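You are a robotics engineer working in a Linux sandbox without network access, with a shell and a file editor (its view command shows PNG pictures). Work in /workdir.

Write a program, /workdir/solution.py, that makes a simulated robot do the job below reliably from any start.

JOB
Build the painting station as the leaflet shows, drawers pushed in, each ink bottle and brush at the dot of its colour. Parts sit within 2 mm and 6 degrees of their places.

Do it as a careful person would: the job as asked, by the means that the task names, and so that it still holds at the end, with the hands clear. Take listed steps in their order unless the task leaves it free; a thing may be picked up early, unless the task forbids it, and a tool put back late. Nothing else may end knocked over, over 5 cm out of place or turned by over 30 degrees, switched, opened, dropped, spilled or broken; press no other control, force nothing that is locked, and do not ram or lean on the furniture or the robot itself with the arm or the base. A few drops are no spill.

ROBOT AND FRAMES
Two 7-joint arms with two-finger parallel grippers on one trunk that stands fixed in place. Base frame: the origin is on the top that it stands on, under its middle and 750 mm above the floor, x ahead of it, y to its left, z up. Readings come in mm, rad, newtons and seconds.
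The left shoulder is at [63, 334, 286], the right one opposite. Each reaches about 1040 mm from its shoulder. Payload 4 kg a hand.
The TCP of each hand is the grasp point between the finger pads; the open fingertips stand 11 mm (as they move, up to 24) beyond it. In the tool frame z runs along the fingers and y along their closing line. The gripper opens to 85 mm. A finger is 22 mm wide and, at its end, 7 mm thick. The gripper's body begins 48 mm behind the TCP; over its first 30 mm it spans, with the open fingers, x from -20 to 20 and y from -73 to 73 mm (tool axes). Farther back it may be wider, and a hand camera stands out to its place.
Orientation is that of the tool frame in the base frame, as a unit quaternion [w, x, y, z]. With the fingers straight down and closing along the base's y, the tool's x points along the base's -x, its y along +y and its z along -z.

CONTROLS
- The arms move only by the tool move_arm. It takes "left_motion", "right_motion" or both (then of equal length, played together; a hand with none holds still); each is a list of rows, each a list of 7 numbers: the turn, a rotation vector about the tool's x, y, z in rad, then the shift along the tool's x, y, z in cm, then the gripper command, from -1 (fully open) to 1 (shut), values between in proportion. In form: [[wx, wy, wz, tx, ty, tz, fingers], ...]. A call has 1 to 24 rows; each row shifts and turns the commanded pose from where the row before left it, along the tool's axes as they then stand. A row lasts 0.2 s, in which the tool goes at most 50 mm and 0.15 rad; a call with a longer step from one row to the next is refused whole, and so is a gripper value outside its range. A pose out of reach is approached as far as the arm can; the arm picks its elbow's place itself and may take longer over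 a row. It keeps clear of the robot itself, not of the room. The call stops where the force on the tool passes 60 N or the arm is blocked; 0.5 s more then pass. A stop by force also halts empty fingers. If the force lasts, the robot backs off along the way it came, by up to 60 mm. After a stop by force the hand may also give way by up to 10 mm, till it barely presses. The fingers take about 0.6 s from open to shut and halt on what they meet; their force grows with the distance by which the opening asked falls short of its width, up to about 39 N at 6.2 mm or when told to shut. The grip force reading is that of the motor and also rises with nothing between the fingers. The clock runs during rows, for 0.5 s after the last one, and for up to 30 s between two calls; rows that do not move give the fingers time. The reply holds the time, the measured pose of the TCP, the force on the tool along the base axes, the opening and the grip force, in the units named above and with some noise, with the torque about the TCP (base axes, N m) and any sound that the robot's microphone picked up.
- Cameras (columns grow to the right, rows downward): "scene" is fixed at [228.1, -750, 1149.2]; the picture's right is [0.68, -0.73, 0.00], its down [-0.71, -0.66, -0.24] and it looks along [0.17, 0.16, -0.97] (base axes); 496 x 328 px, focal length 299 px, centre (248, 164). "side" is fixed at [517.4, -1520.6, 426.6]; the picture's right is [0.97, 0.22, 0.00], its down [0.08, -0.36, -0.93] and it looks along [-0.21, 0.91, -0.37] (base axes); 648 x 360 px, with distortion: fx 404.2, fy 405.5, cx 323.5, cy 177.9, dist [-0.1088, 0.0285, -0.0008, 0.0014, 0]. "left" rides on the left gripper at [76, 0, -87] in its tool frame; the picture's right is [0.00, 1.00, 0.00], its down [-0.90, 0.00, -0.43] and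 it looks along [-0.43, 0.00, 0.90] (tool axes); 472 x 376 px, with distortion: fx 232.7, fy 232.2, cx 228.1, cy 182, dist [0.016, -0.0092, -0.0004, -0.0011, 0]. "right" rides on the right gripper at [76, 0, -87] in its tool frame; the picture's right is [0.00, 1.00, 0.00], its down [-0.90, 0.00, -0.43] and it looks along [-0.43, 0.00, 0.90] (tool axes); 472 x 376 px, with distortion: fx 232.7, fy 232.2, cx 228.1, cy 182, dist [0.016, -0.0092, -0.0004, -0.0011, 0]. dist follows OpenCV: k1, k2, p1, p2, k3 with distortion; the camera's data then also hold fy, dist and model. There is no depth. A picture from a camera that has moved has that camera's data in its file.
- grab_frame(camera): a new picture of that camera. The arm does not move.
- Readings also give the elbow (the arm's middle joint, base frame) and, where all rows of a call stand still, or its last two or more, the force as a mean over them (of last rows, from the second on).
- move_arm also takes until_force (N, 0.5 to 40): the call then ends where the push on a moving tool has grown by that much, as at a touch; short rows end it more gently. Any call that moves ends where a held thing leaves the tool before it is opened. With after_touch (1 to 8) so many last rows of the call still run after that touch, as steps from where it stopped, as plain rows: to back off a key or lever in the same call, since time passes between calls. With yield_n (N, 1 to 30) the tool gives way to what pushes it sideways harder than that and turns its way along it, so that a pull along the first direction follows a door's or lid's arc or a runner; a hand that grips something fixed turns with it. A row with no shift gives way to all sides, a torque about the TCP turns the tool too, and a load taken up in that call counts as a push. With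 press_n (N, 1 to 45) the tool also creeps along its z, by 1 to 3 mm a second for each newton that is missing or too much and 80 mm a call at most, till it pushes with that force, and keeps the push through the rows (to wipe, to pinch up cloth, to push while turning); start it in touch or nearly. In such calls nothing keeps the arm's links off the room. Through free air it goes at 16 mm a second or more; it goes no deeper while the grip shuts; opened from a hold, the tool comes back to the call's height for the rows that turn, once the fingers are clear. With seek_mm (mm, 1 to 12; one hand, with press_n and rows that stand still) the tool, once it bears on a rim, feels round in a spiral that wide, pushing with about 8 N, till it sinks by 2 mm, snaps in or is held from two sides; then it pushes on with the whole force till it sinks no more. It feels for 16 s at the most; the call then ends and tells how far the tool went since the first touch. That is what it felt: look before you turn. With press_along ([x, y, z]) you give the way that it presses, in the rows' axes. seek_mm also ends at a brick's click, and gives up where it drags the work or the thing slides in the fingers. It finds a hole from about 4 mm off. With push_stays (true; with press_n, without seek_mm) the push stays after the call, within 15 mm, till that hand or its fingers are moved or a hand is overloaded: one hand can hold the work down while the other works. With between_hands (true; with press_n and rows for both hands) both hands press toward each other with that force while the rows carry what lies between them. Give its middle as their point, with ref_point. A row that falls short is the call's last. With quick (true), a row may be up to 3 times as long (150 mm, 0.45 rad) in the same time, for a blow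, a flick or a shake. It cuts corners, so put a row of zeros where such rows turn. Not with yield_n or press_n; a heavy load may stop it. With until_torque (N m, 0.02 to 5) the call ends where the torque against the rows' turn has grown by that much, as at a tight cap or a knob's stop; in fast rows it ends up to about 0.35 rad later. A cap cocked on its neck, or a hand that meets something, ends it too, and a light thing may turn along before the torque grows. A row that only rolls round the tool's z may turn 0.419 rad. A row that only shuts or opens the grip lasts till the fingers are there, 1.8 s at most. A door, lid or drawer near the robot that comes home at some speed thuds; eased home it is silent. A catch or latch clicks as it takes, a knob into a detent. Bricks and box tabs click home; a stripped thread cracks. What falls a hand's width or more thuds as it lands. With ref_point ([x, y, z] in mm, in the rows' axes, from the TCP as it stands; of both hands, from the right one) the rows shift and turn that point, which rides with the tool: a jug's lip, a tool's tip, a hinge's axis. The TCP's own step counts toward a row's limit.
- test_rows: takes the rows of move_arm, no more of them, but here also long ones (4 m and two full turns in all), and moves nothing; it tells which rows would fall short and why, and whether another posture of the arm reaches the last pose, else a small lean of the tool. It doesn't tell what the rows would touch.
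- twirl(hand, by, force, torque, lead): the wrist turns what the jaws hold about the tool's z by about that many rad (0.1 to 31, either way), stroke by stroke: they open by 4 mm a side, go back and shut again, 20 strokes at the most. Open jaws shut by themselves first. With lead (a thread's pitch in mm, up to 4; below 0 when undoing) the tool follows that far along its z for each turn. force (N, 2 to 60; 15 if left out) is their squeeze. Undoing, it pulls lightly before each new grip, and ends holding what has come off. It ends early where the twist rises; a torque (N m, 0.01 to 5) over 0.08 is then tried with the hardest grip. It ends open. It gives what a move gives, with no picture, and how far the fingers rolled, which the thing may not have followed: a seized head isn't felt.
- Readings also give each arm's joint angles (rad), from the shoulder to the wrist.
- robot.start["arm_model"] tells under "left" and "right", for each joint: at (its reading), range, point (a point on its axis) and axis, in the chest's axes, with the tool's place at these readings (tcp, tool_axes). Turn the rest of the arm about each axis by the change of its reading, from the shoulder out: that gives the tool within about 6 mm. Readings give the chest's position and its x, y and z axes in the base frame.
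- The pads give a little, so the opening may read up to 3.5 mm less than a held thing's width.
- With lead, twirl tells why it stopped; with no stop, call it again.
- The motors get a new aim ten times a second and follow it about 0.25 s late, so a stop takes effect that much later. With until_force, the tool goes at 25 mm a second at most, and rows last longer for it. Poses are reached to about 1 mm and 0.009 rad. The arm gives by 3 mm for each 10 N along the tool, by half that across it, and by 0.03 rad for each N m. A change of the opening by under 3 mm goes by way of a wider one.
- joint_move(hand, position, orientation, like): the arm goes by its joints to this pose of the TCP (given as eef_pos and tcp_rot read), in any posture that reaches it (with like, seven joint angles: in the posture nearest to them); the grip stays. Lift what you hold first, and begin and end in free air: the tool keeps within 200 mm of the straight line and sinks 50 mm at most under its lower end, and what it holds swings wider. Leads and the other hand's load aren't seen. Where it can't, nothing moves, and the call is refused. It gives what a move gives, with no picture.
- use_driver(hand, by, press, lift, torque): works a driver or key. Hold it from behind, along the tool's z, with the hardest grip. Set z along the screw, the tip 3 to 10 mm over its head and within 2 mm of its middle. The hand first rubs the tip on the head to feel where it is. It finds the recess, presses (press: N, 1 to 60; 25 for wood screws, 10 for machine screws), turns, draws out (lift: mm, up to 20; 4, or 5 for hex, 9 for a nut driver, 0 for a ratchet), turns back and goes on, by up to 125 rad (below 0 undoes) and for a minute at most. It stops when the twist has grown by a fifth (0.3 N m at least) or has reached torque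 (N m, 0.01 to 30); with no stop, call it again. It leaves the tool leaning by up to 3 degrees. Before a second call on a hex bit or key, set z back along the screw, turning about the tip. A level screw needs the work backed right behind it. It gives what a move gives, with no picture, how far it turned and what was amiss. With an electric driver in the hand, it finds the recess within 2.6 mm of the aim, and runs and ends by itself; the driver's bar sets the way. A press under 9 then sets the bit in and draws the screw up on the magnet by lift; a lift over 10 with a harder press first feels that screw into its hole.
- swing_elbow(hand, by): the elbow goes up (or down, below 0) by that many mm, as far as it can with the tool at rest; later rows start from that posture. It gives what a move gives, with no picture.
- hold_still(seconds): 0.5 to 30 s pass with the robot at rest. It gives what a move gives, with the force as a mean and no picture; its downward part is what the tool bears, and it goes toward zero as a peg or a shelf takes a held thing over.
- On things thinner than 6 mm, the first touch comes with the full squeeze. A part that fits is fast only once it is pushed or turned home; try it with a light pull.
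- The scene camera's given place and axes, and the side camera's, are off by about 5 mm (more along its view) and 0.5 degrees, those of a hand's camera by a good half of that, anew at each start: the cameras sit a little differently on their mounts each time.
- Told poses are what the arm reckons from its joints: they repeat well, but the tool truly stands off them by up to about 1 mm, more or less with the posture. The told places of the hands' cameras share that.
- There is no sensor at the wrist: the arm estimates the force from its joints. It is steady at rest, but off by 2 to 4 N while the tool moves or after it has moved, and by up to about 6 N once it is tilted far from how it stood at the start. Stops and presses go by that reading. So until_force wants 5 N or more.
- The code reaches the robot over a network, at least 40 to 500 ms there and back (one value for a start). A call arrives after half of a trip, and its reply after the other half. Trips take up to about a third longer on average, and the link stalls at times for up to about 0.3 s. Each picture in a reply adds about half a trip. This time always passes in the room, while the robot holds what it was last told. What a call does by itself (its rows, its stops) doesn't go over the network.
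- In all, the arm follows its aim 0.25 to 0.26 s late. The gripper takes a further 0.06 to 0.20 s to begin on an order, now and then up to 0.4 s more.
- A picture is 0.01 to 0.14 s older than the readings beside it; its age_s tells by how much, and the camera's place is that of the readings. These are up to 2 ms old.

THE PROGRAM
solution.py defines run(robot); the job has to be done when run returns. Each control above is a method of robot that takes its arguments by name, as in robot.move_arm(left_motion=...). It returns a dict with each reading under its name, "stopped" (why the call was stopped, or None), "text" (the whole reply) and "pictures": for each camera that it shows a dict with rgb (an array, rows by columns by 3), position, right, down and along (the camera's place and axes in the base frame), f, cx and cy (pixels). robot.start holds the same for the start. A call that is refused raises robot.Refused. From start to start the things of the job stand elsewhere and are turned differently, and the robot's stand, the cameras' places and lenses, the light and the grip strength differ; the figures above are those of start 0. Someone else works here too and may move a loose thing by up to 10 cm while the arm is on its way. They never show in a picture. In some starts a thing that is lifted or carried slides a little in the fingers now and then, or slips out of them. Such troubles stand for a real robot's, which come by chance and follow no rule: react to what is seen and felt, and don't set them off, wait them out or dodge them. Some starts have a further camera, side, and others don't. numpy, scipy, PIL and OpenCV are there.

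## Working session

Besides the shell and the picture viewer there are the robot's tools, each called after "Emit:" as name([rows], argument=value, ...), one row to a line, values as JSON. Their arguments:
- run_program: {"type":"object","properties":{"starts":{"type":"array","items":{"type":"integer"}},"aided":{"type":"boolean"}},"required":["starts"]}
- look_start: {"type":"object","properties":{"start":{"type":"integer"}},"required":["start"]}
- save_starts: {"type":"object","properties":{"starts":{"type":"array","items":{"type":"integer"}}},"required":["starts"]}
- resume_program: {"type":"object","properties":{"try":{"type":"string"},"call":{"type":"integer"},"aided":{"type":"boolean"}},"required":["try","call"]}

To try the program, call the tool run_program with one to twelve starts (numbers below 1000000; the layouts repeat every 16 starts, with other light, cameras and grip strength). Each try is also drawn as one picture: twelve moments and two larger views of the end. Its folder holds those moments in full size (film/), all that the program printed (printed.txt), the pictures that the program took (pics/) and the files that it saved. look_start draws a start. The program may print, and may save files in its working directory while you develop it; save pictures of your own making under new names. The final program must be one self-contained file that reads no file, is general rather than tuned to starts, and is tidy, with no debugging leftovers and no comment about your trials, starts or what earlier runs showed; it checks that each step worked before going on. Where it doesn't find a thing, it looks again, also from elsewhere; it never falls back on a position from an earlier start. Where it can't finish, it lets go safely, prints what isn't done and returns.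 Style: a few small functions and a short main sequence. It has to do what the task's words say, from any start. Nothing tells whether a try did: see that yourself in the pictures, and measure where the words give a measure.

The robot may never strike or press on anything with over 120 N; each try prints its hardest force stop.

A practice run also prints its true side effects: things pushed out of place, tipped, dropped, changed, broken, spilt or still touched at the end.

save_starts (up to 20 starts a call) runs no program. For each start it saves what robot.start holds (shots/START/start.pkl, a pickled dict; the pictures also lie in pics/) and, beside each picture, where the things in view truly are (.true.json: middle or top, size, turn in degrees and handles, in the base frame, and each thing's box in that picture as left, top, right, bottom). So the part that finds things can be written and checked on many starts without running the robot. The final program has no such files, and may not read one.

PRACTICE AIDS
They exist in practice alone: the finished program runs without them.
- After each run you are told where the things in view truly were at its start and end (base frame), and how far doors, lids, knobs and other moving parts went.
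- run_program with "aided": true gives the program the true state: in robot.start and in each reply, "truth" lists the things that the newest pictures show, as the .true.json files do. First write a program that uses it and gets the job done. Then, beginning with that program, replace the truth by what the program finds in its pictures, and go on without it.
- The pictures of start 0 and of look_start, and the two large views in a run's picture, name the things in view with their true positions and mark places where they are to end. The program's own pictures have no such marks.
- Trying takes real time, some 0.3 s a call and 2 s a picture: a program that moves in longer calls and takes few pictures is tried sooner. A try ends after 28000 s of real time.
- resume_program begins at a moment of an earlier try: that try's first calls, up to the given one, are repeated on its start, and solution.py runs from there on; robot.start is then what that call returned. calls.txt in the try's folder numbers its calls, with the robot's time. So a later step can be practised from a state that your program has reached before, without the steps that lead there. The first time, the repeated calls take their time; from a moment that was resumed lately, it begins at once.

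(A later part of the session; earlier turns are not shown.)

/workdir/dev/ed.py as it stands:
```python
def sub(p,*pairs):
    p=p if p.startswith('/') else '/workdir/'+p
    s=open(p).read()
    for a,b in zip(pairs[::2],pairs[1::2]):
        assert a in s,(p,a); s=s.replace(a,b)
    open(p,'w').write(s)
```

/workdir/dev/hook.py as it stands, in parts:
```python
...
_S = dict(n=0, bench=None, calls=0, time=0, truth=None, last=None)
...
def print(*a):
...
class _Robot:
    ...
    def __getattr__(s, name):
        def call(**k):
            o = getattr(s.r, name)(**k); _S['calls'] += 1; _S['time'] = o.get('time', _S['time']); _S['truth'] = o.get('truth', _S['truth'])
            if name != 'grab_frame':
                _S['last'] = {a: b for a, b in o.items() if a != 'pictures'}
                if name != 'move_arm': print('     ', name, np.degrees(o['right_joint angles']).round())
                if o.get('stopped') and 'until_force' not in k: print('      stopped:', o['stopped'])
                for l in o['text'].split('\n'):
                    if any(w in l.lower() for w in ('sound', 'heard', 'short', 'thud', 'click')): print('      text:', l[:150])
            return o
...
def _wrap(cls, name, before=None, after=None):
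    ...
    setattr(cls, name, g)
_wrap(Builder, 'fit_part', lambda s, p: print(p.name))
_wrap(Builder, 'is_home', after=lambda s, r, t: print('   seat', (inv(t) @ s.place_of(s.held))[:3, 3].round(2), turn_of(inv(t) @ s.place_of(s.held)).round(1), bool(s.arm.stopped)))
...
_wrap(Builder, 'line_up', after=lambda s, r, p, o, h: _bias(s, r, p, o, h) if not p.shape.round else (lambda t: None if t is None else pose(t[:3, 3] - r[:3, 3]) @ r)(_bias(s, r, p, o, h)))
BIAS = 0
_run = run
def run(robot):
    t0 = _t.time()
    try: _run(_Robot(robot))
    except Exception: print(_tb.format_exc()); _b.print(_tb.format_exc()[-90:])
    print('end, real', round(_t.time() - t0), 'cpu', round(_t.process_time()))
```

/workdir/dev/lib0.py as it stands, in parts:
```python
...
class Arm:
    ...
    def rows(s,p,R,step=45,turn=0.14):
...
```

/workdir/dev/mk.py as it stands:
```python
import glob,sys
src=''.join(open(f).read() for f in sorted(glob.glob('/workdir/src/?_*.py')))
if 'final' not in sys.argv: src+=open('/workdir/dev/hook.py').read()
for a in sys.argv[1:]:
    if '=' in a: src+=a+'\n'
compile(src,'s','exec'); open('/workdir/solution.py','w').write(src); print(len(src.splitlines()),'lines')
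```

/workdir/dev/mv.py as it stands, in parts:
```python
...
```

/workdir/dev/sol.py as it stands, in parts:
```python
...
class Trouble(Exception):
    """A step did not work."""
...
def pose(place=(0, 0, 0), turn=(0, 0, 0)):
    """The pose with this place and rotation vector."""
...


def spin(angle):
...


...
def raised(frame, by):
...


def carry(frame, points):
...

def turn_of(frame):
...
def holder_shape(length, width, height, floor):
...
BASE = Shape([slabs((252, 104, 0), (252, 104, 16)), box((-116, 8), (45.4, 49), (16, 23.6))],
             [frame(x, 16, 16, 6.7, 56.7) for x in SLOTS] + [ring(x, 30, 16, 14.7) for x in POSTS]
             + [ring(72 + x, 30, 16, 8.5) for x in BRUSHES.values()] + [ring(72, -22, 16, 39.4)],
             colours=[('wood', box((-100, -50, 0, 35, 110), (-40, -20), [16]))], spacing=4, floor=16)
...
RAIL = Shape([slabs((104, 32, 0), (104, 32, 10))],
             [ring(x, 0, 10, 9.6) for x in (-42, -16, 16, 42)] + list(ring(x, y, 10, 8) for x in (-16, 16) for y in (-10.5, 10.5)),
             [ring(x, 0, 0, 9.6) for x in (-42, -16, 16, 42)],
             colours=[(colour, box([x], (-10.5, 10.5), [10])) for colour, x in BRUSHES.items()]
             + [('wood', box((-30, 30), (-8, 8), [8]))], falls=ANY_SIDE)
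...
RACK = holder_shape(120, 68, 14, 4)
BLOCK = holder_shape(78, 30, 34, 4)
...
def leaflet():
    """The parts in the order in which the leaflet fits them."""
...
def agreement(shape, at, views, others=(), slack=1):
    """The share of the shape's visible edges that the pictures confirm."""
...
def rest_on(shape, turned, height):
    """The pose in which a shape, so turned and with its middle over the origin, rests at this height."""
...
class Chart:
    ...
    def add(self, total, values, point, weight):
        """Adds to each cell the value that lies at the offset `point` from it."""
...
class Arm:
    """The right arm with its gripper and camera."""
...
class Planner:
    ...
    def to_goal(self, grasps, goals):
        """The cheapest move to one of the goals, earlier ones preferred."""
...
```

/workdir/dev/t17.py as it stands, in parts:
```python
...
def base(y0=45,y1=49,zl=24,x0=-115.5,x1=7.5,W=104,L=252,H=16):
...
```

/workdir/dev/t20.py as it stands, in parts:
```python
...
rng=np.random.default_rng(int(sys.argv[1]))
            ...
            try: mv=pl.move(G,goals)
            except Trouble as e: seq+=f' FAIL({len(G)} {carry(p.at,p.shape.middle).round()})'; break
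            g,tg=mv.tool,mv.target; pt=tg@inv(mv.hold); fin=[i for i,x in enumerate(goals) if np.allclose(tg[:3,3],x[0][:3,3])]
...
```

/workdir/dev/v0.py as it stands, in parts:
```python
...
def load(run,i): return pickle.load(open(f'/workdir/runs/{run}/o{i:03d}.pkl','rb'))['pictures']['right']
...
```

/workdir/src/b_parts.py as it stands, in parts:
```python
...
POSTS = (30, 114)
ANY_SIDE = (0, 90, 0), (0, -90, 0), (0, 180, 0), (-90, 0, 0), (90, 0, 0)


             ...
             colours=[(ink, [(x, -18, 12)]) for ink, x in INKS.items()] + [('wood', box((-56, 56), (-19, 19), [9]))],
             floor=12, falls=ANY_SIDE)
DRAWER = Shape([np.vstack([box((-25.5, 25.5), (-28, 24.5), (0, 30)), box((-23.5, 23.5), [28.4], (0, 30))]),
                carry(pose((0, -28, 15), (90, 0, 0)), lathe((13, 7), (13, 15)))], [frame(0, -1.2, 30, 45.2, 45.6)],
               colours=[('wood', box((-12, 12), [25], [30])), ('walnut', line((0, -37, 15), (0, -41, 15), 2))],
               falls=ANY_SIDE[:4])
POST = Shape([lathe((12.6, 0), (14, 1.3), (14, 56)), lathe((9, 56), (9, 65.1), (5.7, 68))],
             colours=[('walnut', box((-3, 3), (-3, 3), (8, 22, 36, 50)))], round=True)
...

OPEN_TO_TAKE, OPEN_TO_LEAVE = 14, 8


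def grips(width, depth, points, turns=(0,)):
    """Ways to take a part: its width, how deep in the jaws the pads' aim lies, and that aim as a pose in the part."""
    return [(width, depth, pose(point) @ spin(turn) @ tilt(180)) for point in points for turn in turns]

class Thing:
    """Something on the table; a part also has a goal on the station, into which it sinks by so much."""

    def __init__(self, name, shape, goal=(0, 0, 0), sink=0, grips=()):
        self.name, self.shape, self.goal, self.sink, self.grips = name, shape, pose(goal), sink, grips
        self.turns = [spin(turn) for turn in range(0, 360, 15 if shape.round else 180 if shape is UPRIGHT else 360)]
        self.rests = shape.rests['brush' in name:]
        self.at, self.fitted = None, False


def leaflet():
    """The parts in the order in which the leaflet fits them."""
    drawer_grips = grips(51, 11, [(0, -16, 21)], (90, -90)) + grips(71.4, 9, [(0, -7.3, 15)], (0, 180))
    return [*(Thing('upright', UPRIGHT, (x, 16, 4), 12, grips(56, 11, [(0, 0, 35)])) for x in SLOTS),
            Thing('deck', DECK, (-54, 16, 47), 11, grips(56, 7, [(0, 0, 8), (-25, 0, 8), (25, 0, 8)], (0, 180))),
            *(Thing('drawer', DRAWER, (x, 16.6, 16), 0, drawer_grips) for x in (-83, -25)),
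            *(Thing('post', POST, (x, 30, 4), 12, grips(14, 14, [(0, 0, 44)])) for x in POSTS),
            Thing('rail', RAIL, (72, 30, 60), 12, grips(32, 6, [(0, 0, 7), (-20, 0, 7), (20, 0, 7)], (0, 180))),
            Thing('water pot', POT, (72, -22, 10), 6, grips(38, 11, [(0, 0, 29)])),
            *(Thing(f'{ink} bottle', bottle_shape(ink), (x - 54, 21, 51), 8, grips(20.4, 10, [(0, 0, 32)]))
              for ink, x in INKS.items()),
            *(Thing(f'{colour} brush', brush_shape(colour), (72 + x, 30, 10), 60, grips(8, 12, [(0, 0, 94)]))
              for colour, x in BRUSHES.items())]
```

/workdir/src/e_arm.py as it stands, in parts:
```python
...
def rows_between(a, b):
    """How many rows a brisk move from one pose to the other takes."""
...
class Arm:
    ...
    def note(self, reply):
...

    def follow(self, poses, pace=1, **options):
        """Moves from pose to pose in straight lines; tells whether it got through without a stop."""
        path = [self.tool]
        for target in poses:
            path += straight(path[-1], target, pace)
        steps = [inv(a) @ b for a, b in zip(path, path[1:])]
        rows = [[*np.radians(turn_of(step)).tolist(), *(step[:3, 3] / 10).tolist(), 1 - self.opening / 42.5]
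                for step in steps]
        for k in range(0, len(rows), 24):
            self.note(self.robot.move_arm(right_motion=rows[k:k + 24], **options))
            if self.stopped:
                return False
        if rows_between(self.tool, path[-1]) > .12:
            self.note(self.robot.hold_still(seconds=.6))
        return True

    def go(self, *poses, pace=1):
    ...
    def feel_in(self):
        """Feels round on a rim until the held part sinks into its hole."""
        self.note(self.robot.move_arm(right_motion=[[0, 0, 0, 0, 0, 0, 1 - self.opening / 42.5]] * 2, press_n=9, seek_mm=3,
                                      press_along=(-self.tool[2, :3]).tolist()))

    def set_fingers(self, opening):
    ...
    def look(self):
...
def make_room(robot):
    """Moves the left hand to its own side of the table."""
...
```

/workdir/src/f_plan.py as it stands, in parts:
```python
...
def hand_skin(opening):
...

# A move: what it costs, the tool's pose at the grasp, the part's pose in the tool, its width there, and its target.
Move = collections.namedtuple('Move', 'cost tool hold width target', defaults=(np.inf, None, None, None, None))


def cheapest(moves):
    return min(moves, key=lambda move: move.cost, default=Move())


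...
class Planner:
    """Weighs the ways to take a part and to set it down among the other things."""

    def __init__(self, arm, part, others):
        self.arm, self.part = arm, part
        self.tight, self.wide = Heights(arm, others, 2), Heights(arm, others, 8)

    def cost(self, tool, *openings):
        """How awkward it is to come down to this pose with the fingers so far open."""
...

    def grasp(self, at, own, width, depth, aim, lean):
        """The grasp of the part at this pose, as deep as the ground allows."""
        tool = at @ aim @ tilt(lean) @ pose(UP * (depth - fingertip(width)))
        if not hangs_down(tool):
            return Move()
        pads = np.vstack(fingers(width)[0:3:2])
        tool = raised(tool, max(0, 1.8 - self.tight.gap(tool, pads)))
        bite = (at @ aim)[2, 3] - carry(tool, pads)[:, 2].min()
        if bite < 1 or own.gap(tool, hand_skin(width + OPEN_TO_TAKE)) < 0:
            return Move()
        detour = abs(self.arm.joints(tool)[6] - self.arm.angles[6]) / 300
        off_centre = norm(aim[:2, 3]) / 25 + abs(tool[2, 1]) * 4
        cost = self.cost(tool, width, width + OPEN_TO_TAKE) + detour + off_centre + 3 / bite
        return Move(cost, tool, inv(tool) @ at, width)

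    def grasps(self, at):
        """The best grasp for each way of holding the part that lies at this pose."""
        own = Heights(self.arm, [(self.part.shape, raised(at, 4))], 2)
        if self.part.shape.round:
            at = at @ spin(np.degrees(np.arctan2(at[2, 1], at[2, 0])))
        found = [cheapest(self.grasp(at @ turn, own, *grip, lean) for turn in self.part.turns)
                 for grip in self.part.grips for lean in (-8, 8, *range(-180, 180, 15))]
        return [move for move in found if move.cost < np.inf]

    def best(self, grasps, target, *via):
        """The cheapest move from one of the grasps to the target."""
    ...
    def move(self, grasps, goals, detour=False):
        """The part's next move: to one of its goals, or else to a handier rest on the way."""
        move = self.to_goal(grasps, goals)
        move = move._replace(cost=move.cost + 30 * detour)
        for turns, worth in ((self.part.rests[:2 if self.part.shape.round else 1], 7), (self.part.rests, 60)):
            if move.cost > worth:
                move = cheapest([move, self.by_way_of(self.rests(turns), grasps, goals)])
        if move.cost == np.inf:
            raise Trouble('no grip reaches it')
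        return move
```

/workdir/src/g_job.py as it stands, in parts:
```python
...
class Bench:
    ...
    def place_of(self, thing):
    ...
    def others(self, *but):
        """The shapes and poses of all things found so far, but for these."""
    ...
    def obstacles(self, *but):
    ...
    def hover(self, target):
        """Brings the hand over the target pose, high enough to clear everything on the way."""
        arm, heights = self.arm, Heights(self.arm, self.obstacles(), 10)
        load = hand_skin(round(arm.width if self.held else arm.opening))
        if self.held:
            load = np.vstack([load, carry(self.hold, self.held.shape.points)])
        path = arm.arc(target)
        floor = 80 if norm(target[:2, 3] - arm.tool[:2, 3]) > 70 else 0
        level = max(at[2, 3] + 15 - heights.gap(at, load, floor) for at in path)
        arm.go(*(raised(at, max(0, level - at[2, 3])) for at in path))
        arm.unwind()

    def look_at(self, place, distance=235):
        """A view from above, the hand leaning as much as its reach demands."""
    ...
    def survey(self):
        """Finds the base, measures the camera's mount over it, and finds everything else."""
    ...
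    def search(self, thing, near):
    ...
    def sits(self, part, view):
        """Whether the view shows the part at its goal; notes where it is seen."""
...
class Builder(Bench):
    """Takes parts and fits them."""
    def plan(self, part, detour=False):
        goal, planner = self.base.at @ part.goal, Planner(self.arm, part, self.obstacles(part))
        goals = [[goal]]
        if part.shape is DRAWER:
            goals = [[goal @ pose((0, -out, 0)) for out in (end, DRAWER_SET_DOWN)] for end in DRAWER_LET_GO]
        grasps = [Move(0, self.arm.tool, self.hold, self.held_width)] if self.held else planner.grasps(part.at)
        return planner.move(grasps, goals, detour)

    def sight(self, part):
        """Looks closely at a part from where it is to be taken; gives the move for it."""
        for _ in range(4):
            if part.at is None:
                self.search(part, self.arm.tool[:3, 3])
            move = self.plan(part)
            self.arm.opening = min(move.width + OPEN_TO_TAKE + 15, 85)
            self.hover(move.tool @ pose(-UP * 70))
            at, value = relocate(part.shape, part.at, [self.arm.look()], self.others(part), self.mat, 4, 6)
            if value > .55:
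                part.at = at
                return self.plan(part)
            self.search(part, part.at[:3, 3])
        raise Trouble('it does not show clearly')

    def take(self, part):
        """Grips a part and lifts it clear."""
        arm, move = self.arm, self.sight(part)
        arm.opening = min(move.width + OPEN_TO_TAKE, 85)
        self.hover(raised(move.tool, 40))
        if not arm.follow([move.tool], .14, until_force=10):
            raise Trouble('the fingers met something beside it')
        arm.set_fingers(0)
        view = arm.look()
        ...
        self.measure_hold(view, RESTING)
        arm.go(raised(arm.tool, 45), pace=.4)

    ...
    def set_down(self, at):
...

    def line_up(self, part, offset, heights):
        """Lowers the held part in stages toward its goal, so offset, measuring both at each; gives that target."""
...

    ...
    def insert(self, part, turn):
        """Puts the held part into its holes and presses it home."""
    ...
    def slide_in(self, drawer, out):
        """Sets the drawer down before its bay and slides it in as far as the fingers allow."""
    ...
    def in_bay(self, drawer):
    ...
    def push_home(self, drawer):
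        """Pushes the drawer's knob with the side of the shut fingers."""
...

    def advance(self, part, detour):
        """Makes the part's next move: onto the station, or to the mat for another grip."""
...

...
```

```bash
cd /workdir/dev && python - <<'E'
from ed import sub
sub('src/b_parts.py',
"ANY_SIDE = (0, 90, 0), (0, -90, 0), (0, 180, 0), (-90, 0, 0), (90, 0, 0)\n","ENDS_AND_TOP = (0, 90, 0), (0, -90, 0), (0, 180, 0)\n",
"falls=ANY_SIDE[:4]","falls=(*ENDS_AND_TOP, (-90, 0, 0))","falls=ANY_SIDE","falls=ENDS_AND_TOP",
'''

class Thing:''','''

def round_grips(width, depth, height, length):
    """A round part is taken by its sides at this height or, where it lies, by its ends."""
    return [*grips(width, depth, [(0, 0, height)]), (length, 8, pose((0, 0, length / 2), (90, 0, 0)))]


class Thing:''',
"grips(14, 14, [(0, 0, 44)])","round_grips(14, 14, 44, 68)",
"grips(38, 11, [(0, 0, 29)])","round_grips(38, 11, 29, 40)",
"grips(20.4, 10, [(0, 0, 32)])","round_grips(20.4, 10, 32, 71)",
"grips(8, 12, [(0, 0, 94)])","grips(8, 12, [(0, 0, 94), (0, 0, 55)])",
"\n\n\n\nOPEN_TO_TAKE","\n\n\nOPEN_TO_TAKE")
sub('src/f_plan.py',"self.cost(tool, width, width + OPEN_TO_TAKE)","self.cost(tool, width, width + self.play)",
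"hand_skin(width + OPEN_TO_TAKE)","hand_skin(width + self.play)",
'''    def __init__(self, arm, part, others):
        self.arm, self.part = arm, part
''','''    def __init__(self, arm, part, others):
        self.arm, self.part, self.play = arm, part, OPEN_TO_TAKE
''')
sub('src/f_plan.py',"self.cost(tool, width, width + self.play)","self.cost(tool, width, width + play)","hand_skin(width + self.play)","hand_skin(width + play)",
"self.arm, self.part, self.play = arm, part, OPEN_TO_TAKE","self.arm, self.part = arm, part",
"def grasp(self, at, own, width, depth, aim, lean):","def grasp(self, at, own, play, width, depth, aim, lean):",
"return Move(cost, tool, inv(tool) @ at, width)","return Move(cost, tool, inv(tool) @ at, width, min(width + play, 85))",
"def grasps(self, at):\n        \"\"\"The best grasp for each way of holding the part that lies at this pose.\"\"\"",
"def grasps(self, at, play=OPEN_TO_TAKE):\n        \"\"\"The best grasp for each way of holding the part that lies at this pose; the fingers pass it with that play.\"\"\"",
"self.grasp(at @ turn, own, *grip, lean)","self.grasp(at @ turn, own, play, *grip, lean)",
"""# A move: what it costs, the tool's pose at the grasp, the part's pose in the tool, its width there, and its target.
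Move = collections.namedtuple('Move', 'cost tool hold width target', defaults=(np.inf, None, None, None, None))""",
"""# A move: its cost, the tool's pose at the grasp, the part's pose in the tool, its width, the opening for it, its target.
Move = collections.namedtuple('Move', 'cost tool hold width opening target', defaults=(np.inf, *[None] * 5))""")
sub('src/e_arm.py','''            self.note(self.robot.move_arm(right_motion=rows[k:k + 24], **options))
''','''            self.move(rows[k:k + 24], **options)
''','''    def follow(self''','''    def move(self, rows, **options):
        try:
            self.note(self.robot.move_arm(right_motion=[[*row, 1 - self.opening / 42.5] for row in rows], **options))
        except self.robot.Refused as refusal:
            raise Trouble(f'a move was refused ({refusal})') from refusal

    def follow(self''',
'''        rows = [[*np.radians(turn_of(step)).tolist(), *(step[:3, 3] / 10).tolist(), 1 - self.opening / 42.5]
                for step in steps]
''','''        rows = [[*np.radians(turn_of(step)).tolist(), *(step[:3, 3] / 10).tolist()] for step in steps]
''',
'''        self.note(self.robot.move_arm(right_motion=[[0, 0, 0, 0, 0, 0, 1 - self.opening / 42.5]] * 2, press_n=9, seek_mm=3,
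                                      press_along=(-self.tool[2, :3]).tolist()))
''','''        self.move([[0] * 6] * 2, press_n=9, seek_mm=3, press_along=(-self.tool[2, :3]).tolist())
''')
s=open('/workdir/src/g_job.py').read()
a=s.index("    def advance(")
s=s[:a]+'''    def confirm(self, part, view):
        """Notes whether the part sits at its goal; in doubt it is looked for and looked at again."""
        part.fitted = self.sits(part, view)
        if not part.fitted:
            self.search(part, part.at[:3, 3])
            part.fitted = self.sits(part, self.look_at((self.base.at @ part.goal)[:3, 3]))

    def advance(self, part, detour):
        """Makes the part's next move: onto the station, or to the mat for another grip."""
        if part.shape is DRAWER and self.in_bay(part):
            self.push_home(part)
            return self.confirm(part, self.arm.look())
        if not self.held:
            self.take(part)
        target = self.plan(part, detour).target
        if target is None:
            return self.put_away()
        offset = inv(self.base.at @ part.goal) @ target
        if abs(offset[0, 3]) + abs(offset[2, 3]) > .01:
            self.set_down(target)
        elif part.shape is DRAWER:
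            self.slide_in(part, -offset[1, 3])
        else:
            self.insert(part, offset)
            self.confirm(part, self.arm.look())

    def recover(self):
        """Gets the hand into free air after a step has failed."""
        arm = self.arm
        arm.follow([arm.tool] * 3)
        if self.held and abs(arm.width - self.held_width) > 3.5:
            self.held.at = self.held = None
        if not self.held:
            arm.opening = min(max(arm.opening, arm.width + OPEN_TO_LEAVE), 85)
        arm.follow([arm.tool, arm.tool, raised(arm.tool, 30)], .3)

    def fit_part(self, part):
        failures = 0
        for _ in range(16):
            if part.fitted:
                return
            try:
                self.advance(part, detour=failures >= 3)
                failures = 0
            except Trouble as trouble:
                print(f'{part.name}: {trouble}')
                failures += 1
                self.recover()
        if not part.fitted:
            raise Trouble(f'the {part.name} could not be fitted')

    def inspect(self):
        """Checks that the things standing loose in the station are still in their places."""
        view = self.look_at(self.base.at[:3, 3])
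        for part in self.parts:
            if part.shape.round and part.shape is not POST:
                self.confirm(part, view)

    def withdraw(self):
        """Leaves the hand empty and well above the table."""
        for _ in range(3):
            with contextlib.suppress(Trouble):
                self.recover()
                if self.held:
                    self.put_away()
                return self.arm.go(raised(self.arm.tool, max(0, 230 - self.arm.tool[2, 3])))


def run(robot):
    make_room(robot)
    builder = Builder(robot)
    try:
        builder.survey()
        for _ in range(3):
            for part in builder.parts:
                builder.fit_part(part)
            builder.inspect()
            if all(part.fitted for part in builder.parts):
                return
    except Trouble as trouble:
        print(f'Stopped: {trouble}.')
    builder.withdraw()
    print('Not done:', ', '.join(part.name for part in builder.parts if not part.fitted) or 'the last check')
'''
open('/workdir/src/g_job.py','w').write(s)
sub('src/g_job.py','''        grasps = [Move(0, self.arm.tool, self.hold, self.held_width)] if self.held else planner.grasps(part.at)
        return planner.move(grasps, goals, detour)
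''','''        if self.held:
            return planner.move([Move(0, self.arm.tool, self.hold, self.held_width)], goals, detour)
        for play in (OPEN_TO_TAKE, OPEN_TO_TAKE / 2, OPEN_TO_TAKE / 4):
            move = planner.move(planner.grasps(part.at, play), goals)
            if move.target is not None:
                return move
        raise Trouble('no grip reaches it')
''',
"self.arm.opening = min(move.width + OPEN_TO_TAKE + 15, 85)","self.arm.opening = min(move.opening + 15, 85)",
"arm.opening = min(move.width + OPEN_TO_TAKE, 85)","arm.opening = move.opening",
'''    def line_up(''','''    def put_away(self):
        """Sets the held part down on the mat, on one of its sides or else as it hangs."""
        planner, grasp = Planner(self.arm, self.held, self.obstacles()), Move(0, self.arm.tool, self.hold, self.held_width)
        hanging = planner.rests([pose(turn=turn_of(self.place_of(self.held)))])
        for rests in (planner.rests(self.held.rests), hanging, [raised(at, 15) for at in hanging]):
            target = cheapest(planner.best([grasp], rest) for rest in rests).target
            if target is not None:
                return self.set_down(target)
        raise Trouble('there is no way to set it down')

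    def line_up(''')
sub('src/f_plan.py','''        if move.cost == np.inf:
            raise Trouble('no grip reaches it')
        return move
''','''        return move
''', '''        if min(moves)''' if False else "def cheapest(moves):\n    return min(moves, key=lambda move: move.cost, default=Move())",
"def cheapest(moves):\n    return min([Move(), *moves], key=lambda move: move.cost)")
sub('dev/t20.py',"            except Trouble as e: seq+=","            except Trouble: pass\n            if mv.target is None: seq+=")
sub('dev/hook.py',"if o.get('stopped') and 'until_force' not in k:","if o.get('stopped') and 'until_force' not in k and 'seek_mm' not in k:",
"_wrap(Builder, 'fit_part', lambda s, p: print(p.name))","_wrap(Builder, 'fit_part', lambda s, p: p.fitted or print(p.name))\n_wrap(Builder, 'inspect', lambda s: print('inspect'))\n_wrap(Builder, 'put_away', lambda s: print('   put: away'))\n"
"""def _th(s, v): _S['h'] = s.hold
def _th2(s, r, v):
    d = s.hold @ inv(_S['h'])
    if rows_between(_S['h'], s.hold) > .6: print('   slid:', (carry(d, [0, 0, 12]) - [0, 0, 12]).round(1), turn_of(d).round(1), 'agree %.2f' % agreement(s.held.shape, v.tool @ s.hold, [v], s.others(s.held)))
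_wrap(Bench, 'track_hold', _th, _th2)""",
"BIAS = 0\n","""BIAS = 0
DROP = 0
_dropped = set()
_lu = Builder.line_up
def _drop_lu(s, p, offset, heights):
    if DROP and id(p) not in _dropped:
        _dropped.add(id(p)); rng = np.random.default_rng(int(abs(s.base.at[0, 3]) * 1000) + len(_dropped))
        if rng.random() < DROP:
            a = s.arm; go = a.go; f = rng.uniform(.15, .75)
            def cut(*poses, **k):
                poses = poses[:max(1, int(len(poses) * f))]; go(*poses); a.opening = min(85, a.width + 25); a.follow([a.tool @ pose((rng.normal() * 15, rng.normal() * 15, 0), rng.normal(size=3) * 4)] * 2); a.opening = 0; a.follow([a.tool] * 4); a.go = go
                print('   DROP:', p.name, a.tool[:3, 3].round()); raise Trouble('dropped')
            a.go = cut
    return _lu(s, p, offset, heights)
Builder.line_up = _drop_lu
""")
E
grep -n "def blindness" -A6 ../src/f_plan.py | head -3; timeout 500 python t20.py 2 3 & timeout 500 python t12.py 0 9 2>&1 | tail -3; wait; python - <<'E'
import pickle
for n in (1,2,5,6,30):
    d=pickle.load(open(f'/workdir/runs/016_start1/v{n:03d}.pkl','rb')); print([t['centre'] for t in d['truth'] if 'deck' in t['name']])
E
```

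```text
102:    def blindness(self, at, hold):
103-        """How badly the camera sees a part so held just above this pose: end on, or with its foot hidden."""
104-        eye = carry(inv(hold), self.arm.camera.mount[:3, 3])
0 43 dradr 8/8 5.9 relay; dradr 0/0 1.6 g1; purbo 30/30 14.6 relay; purbo 45/45 8.1
9 8 dradr 8/8 6.4 relay
3 upr1 45/45 0/0 (2s); dec1 30/30 45/45 (19s); dra1 30/30 60/30 0/0 (16s); dra3 30/60 45/45 0/0 (16s); dra4 30/60 0/0 (4s); pos1 45/45 (18s); rai1 0/0 45/45 (19s); rai2 FAIL(23 [ 322. -302.   61.]) (16s); rai3 0/0 45/45 45/45 (32s); pot1 0/0 45/45 (19s); bot1 0/0 45/45 (31s); bru1 45/45 (6s)
[[409.0, -627.0, 15.0]]
[[409.0, -627.0, 15.0]]
[[409.0, -627.0, 15.0]]
[[409.0, -627.0, 15.0]]
[[409.0, -627.0, 15.0]]
```

```bash
cd /workdir/dev && cat > t17.py <<'E'
from h import *
a=Arm(type('R',(),dict(start=pickle.load(open('/workdir/shots/0/start.pkl','rb'))))); W=pickle.load(open(f'world3.pkl','rb')); m=W['mat']
mat=(holder_shape(m[0][0]*2,m[0][1]*2,9,9),m[1])
P=leaflet(); T=[Thing('base',BASE),Thing('rack',RACK),Thing('block',BLOCK)]+P
for t,at in zip(T,W['at']): t.at=at
for p in P[:8]: p.at=T[0].at@p.goal
p=P[8]; others=[mat]+[(t.shape,t.at) for t in T if t is not p]
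pl=Planner(a,p,others); goals=[[T[0].at@p.goal]]
R=pl.rests(p.rests); print(R[0][:3,3])
print(np.array([pl.to_goal(pl.grasps(r),goals).cost for r in R]).reshape(-1,8))
for yaw in range(0,360,60):
    at=pose((322,-302,0))@spin(yaw)@rest_on(RAIL,RAIL.rests[2],9); G=pl.grasps(at)
    print(yaw,len(G),np.array([pl.best(G,r).cost for r in R]).reshape(-1,8).min(1),pl.move(G,goals).cost)
E
python t17.py
```

```text
[ 442. -388.    9.]
[[1.06 0.61 0.76 0.91 1.06 0.61 0.76 0.91]
 [ inf 7.81 7.4   inf  inf  inf 8.19  inf]
 [ inf  inf  inf  inf  inf  inf  inf  inf]
 [ inf  inf  inf  inf  inf  inf  inf  inf]]
0 10 [ inf  inf 1.87  inf] inf
60 12 [ inf  inf 1.46  inf] inf
120 24 [ inf  inf 1.64  inf] inf
180 10 [ inf  inf 1.82  inf] inf
240 12 [ inf  inf 1.43  inf] inf
300 25 [ inf  inf 1.65  inf] inf
```

```bash
cd /workdir && python dev/mk.py
```

```text
1390 lines
```

Emit:
run_program(starts=[18,19,20,22,23,24,26,27,28,29,30,31], aided=true)

```text
start 18: the simulator could not run this start; take another

start 19: the simulator could not run this start; take another

start 20: the simulator could not run this start; take another

start 22: the simulator could not run this start; take another

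start 23: the program ran to its end; ended at 336 s after 163 calls; force stops 0; side effects: none; picture: runs/017_start23/film.png
truly, at the start (base frame, mm): station base middle [199.0, -627.0, 21.0], turned -94.0 degrees; station upright middle [195.0, -880.0, 40.0], turned 90.0 degrees; station upright middle [195.0, -835.0, 40.0], turned 90.0 degrees; station upright middle [195.0, -790.0, 40.0], turned 90.0 degrees; bottle deck middle [392.0, -641.0, 15.0], turned 89.0 degrees; little drawer middle [359.0, -948.0, 24.0], turned 161.0 degrees; little drawer middle [329.0, -785.0, 24.0], turned -29.0 degrees; rail post middle [270.0, -410.0, 43.0], turned 90.0 degrees; rail post middle [270.0, -350.0, 43.0], turned 90.0 degrees; brush rail middle [469.0, -441.0, 14.0], turned 109.0 degrees; water pot middle [363.0, -488.0, 29.0], turned 12.0 degrees; yellow ink bottle middle [479.0, -710.0, 45.0], turned 130.0 degrees; orange ink bottle middle [482.0, -278.0, 45.0], turned -34.0 degrees; purple ink bottle middle [496.0, -845.0, 36.0], turned -138.0 degrees; teal ink bottle middle [400.0, -808.0, 45.0], turned 49.0 degrees; red mop brush middle [185.0, -321.0, 94.0], turned 90.0 degrees
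truly, at the end (base frame, mm): station base middle [199.0, -627.0, 21.0], turned -94.0 degrees; station upright middle [219.0, -574.0, 40.0], turned 86.0 degrees; station upright middle [223.0, -517.0, 40.0], turned 86.0 degrees; station upright middle [215.0, -632.0, 40.0], turned 86.0 degrees; bottle deck middle [219.0, -575.0, 62.0], turned -94.0 degrees; little drawer middle [179.0, -543.0, 40.0], turned -94.0 degrees; little drawer middle [329.0, -785.0, 24.0], turned -29.0 degrees; rail post middle [270.0, -410.0, 43.0], turned 90.0 degrees; rail post middle [270.0, -350.0, 43.0], turned 90.0 degrees; brush rail middle [469.0, -441.0, 14.0], turned 109.0 degrees; water pot middle [363.0, -488.0, 29.0], turned 12.0 degrees; yellow ink bottle middle [479.0, -710.0, 45.0], turned 130.0 degrees; orange ink bottle middle [482.0, -278.0, 45.0], turned -34.0 degrees; purple ink bottle middle [496.0, -845.0, 36.0], turned -138.0 degrees; teal ink bottle middle [400.0, -808.0, 45.0], turned 49.0 degrees; red mop brush middle [185.0, -321.0, 94.0], turned 90.0 degrees

start 24: the simulator could not run this start; take another

start 26: the simulator could not run this start; take another

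start 27: the simulator could not run this start; take another

start 28: the simulator could not run this start; take another

start 29: the simulator could not run this start; take another

start 30: the simulator could not run this start; take another

start 31: the program ran to its end; ended at 760 s after 140 calls; force stops 0; side effects: none; picture: runs/017_start31/film.png
truly, at the start (base frame, mm): station base middle [325.0, -550.0, 21.0], turned 90.0 degrees; station upright middle [245.0, -830.0, 40.0], turned 90.0 degrees; station upright middle [245.0, -785.0, 40.0], turned 90.0 degrees; station upright middle [245.0, -740.0, 40.0], turned 90.0 degrees; bottle deck middle [505.0, -540.0, 15.0], turned 88.0 degrees; little drawer middle [386.0, -891.0, 24.0], turned -82.0 degrees; little drawer middle [417.0, -686.0, 24.0], turned -3.0 degrees; rail post middle [320.0, -360.0, 43.0], turned 90.0 degrees; rail post middle [320.0, -300.0, 43.0], turned 90.0 degrees; brush rail middle [445.0, -385.0, 14.0], turned 174.0 degrees; water pot middle [219.0, -500.0, 29.0], turned 123.0 degrees; yellow ink bottle middle [488.0, -657.0, 45.0], turned -20.0 degrees; orange ink bottle middle [534.0, -271.0, 45.0], turned 153.0 degrees; purple ink bottle middle [515.0, -879.0, 45.0], turned -111.0 degrees; teal ink bottle middle [452.0, -818.0, 45.0], turned 125.0 degrees; red mop brush middle [235.0, -271.0, 94.0], turned 90.0 degrees
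truly, at the end (base frame, mm): station base middle [323.0, -551.0, 21.0], turned 89.0 degrees; station upright middle [306.0, -663.0, 40.0], turned 89.0 degrees; station upright middle [307.0, -605.0, 40.0], turned 89.0 degrees; station upright middle [307.0, -547.0, 40.0], turned 89.0 degrees; bottle deck middle [307.0, -606.0, 62.0], turned 89.0 degrees; little drawer middle [386.0, -891.0, 24.0], turned -82.0 degrees; little drawer middle [417.0, -686.0, 24.0], turned -3.0 degrees; rail post middle [320.0, -360.0, 43.0], turned 90.0 degrees; rail post middle [320.0, -300.0, 43.0], turned 90.0 degrees; brush rail middle [445.0, -385.0, 14.0], turned 174.0 degrees; water pot middle [219.0, -500.0, 29.0], turned 123.0 degrees; yellow ink bottle middle [488.0, -657.0, 45.0], turned -20.0 degrees; orange ink bottle middle [534.0, -271.0, 45.0], turned 153.0 degrees; purple ink bottle middle [515.0, -879.0, 45.0], turned -111.0 degrees; teal ink bottle middle [452.0, -818.0, 45.0], turned 125.0 degrees; red mop brush middle [235.0, -271.0, 94.0], turned 90.0 degrees
```

```bash
cd /workdir; ls runs | tail -30; python dev/lg.py 017 brief 2>&1 | tail -60; wc -l src/*.py
```

```text
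012_start106
012_start107
012_start108
012_start109
012_start110
012_start97
012_start99
013_start7
014_start3
014_start4
015_start0
015_start1
015_start4
015_start9
016_start0
016_start1
016_start5
016_start9
017_start18
017_start19
017_start20
017_start22
017_start23
017_start24
017_start26
017_start27
017_start28
017_start29
017_start30
017_start31
== 017_start18 ; 12 upr
== 017_start19 ; 12 upr
== 017_start20 ; 12 upr; 18 upr; 24 upr
== 017_start22 ; 12 upr
== 017_start23 ; 12 upr; 18 upr; 24 upr; 30 dec h(-1.0,-0,3.2;-5.6)48; 36 dra R <43 277s drawer: its knob is out of reach> <43 280s drawer: its knob is out of reach> <43 284s drawer: its knob is out of reach> <43 288s drawer: its knob is out of reach> <43 291s drawer: its knob is out of reach> <43 295s drawer: its knob is out of reach> <43 298s drawer: its knob is out of reach> <43 302s drawer: its knob is out of reach> <43 305s drawer: its knob is out of reach> <43 308s drawer: its knob is out of reach> <43 312s drawer: its knob is out of reach> <43 315s drawer: its knob is out of reach> <43 319s drawer: its knob is out of reach> <43 322s drawer: its knob is out of reach> <43 330s Stopped: the drawer could not be fitted.> <43 333s text: right hand out of reach, approached as far as the arm can: row 3 (row 3: joint 6 at > <43 336s Not done: drawer, drawer, post, post, rail, water pot, yellow bottle, orange bottle, purpl> <43 336s end, real 2258 cpu 204>
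== 017_start24 ; 12 upr
== 017_start26 ; 12 upr
== 017_start27 ; 12 upr
== 017_start28 
== 017_start29 ; 12 upr
== 017_start30 ; 12 upr
== 017_start31 ; 12 upr S(0,-1.1,11.1)! F; 18 upr S(-0,-0.4,11.1)! F h(-1.5,-0.1,-0.6;-2.6)78; 24 upr S(-0.3,-0.5,11.6)! F; 30 dec; 36 dra <36 215s drawer: no grip reaches it> <36 249s drawer: no grip reaches it> <36 283s drawer: no grip reaches it> <36 316s drawer: no grip reaches it> <36 350s drawer: no grip reaches it> <36 383s drawer: no grip reaches it> <36 417s drawer: no grip reaches it> <36 450s drawer: no grip reaches it> <36 484s drawer: no grip reaches it> <36 517s drawer: no grip reaches it> <36 551s drawer: no grip reaches it> <36 584s drawer: no grip reaches it> <36 618s drawer: no grip reaches it> <36 651s drawer: no grip reaches it> <36 684s text: right hand out of reach, approached as far as the arm can: row 4 (row 4: joint 6 at > <36 686s drawer: no grip reaches it> <36 718s text: right hand out of reach, approached as far as the arm can: row 3 (row 3: joint 6 at > <36 720s drawer: no grip reaches it> <36 753s text: right hand out of reach, approached as far as the arm can: row 3 (row 3: joint 6 at > <36 754s Stopped: the drawer could not be fitted.> <36 757s text: right hand out of reach, approached as far as the arm can: row 3 (row 3: joint 6 at > <36 759s Not done: drawer, drawer, post, post, rail, water pot, yellow bottle, orange bottle, purpl> <36 759s end, real 3097 cpu 738>
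  155 src/a_geometry.py
  115 src/b_parts.py
  156 src/c_vision.py
  215 src/d_find.py
  120 src/e_arm.py
  144 src/f_plan.py
  382 src/g_job.py
 1287 total
```

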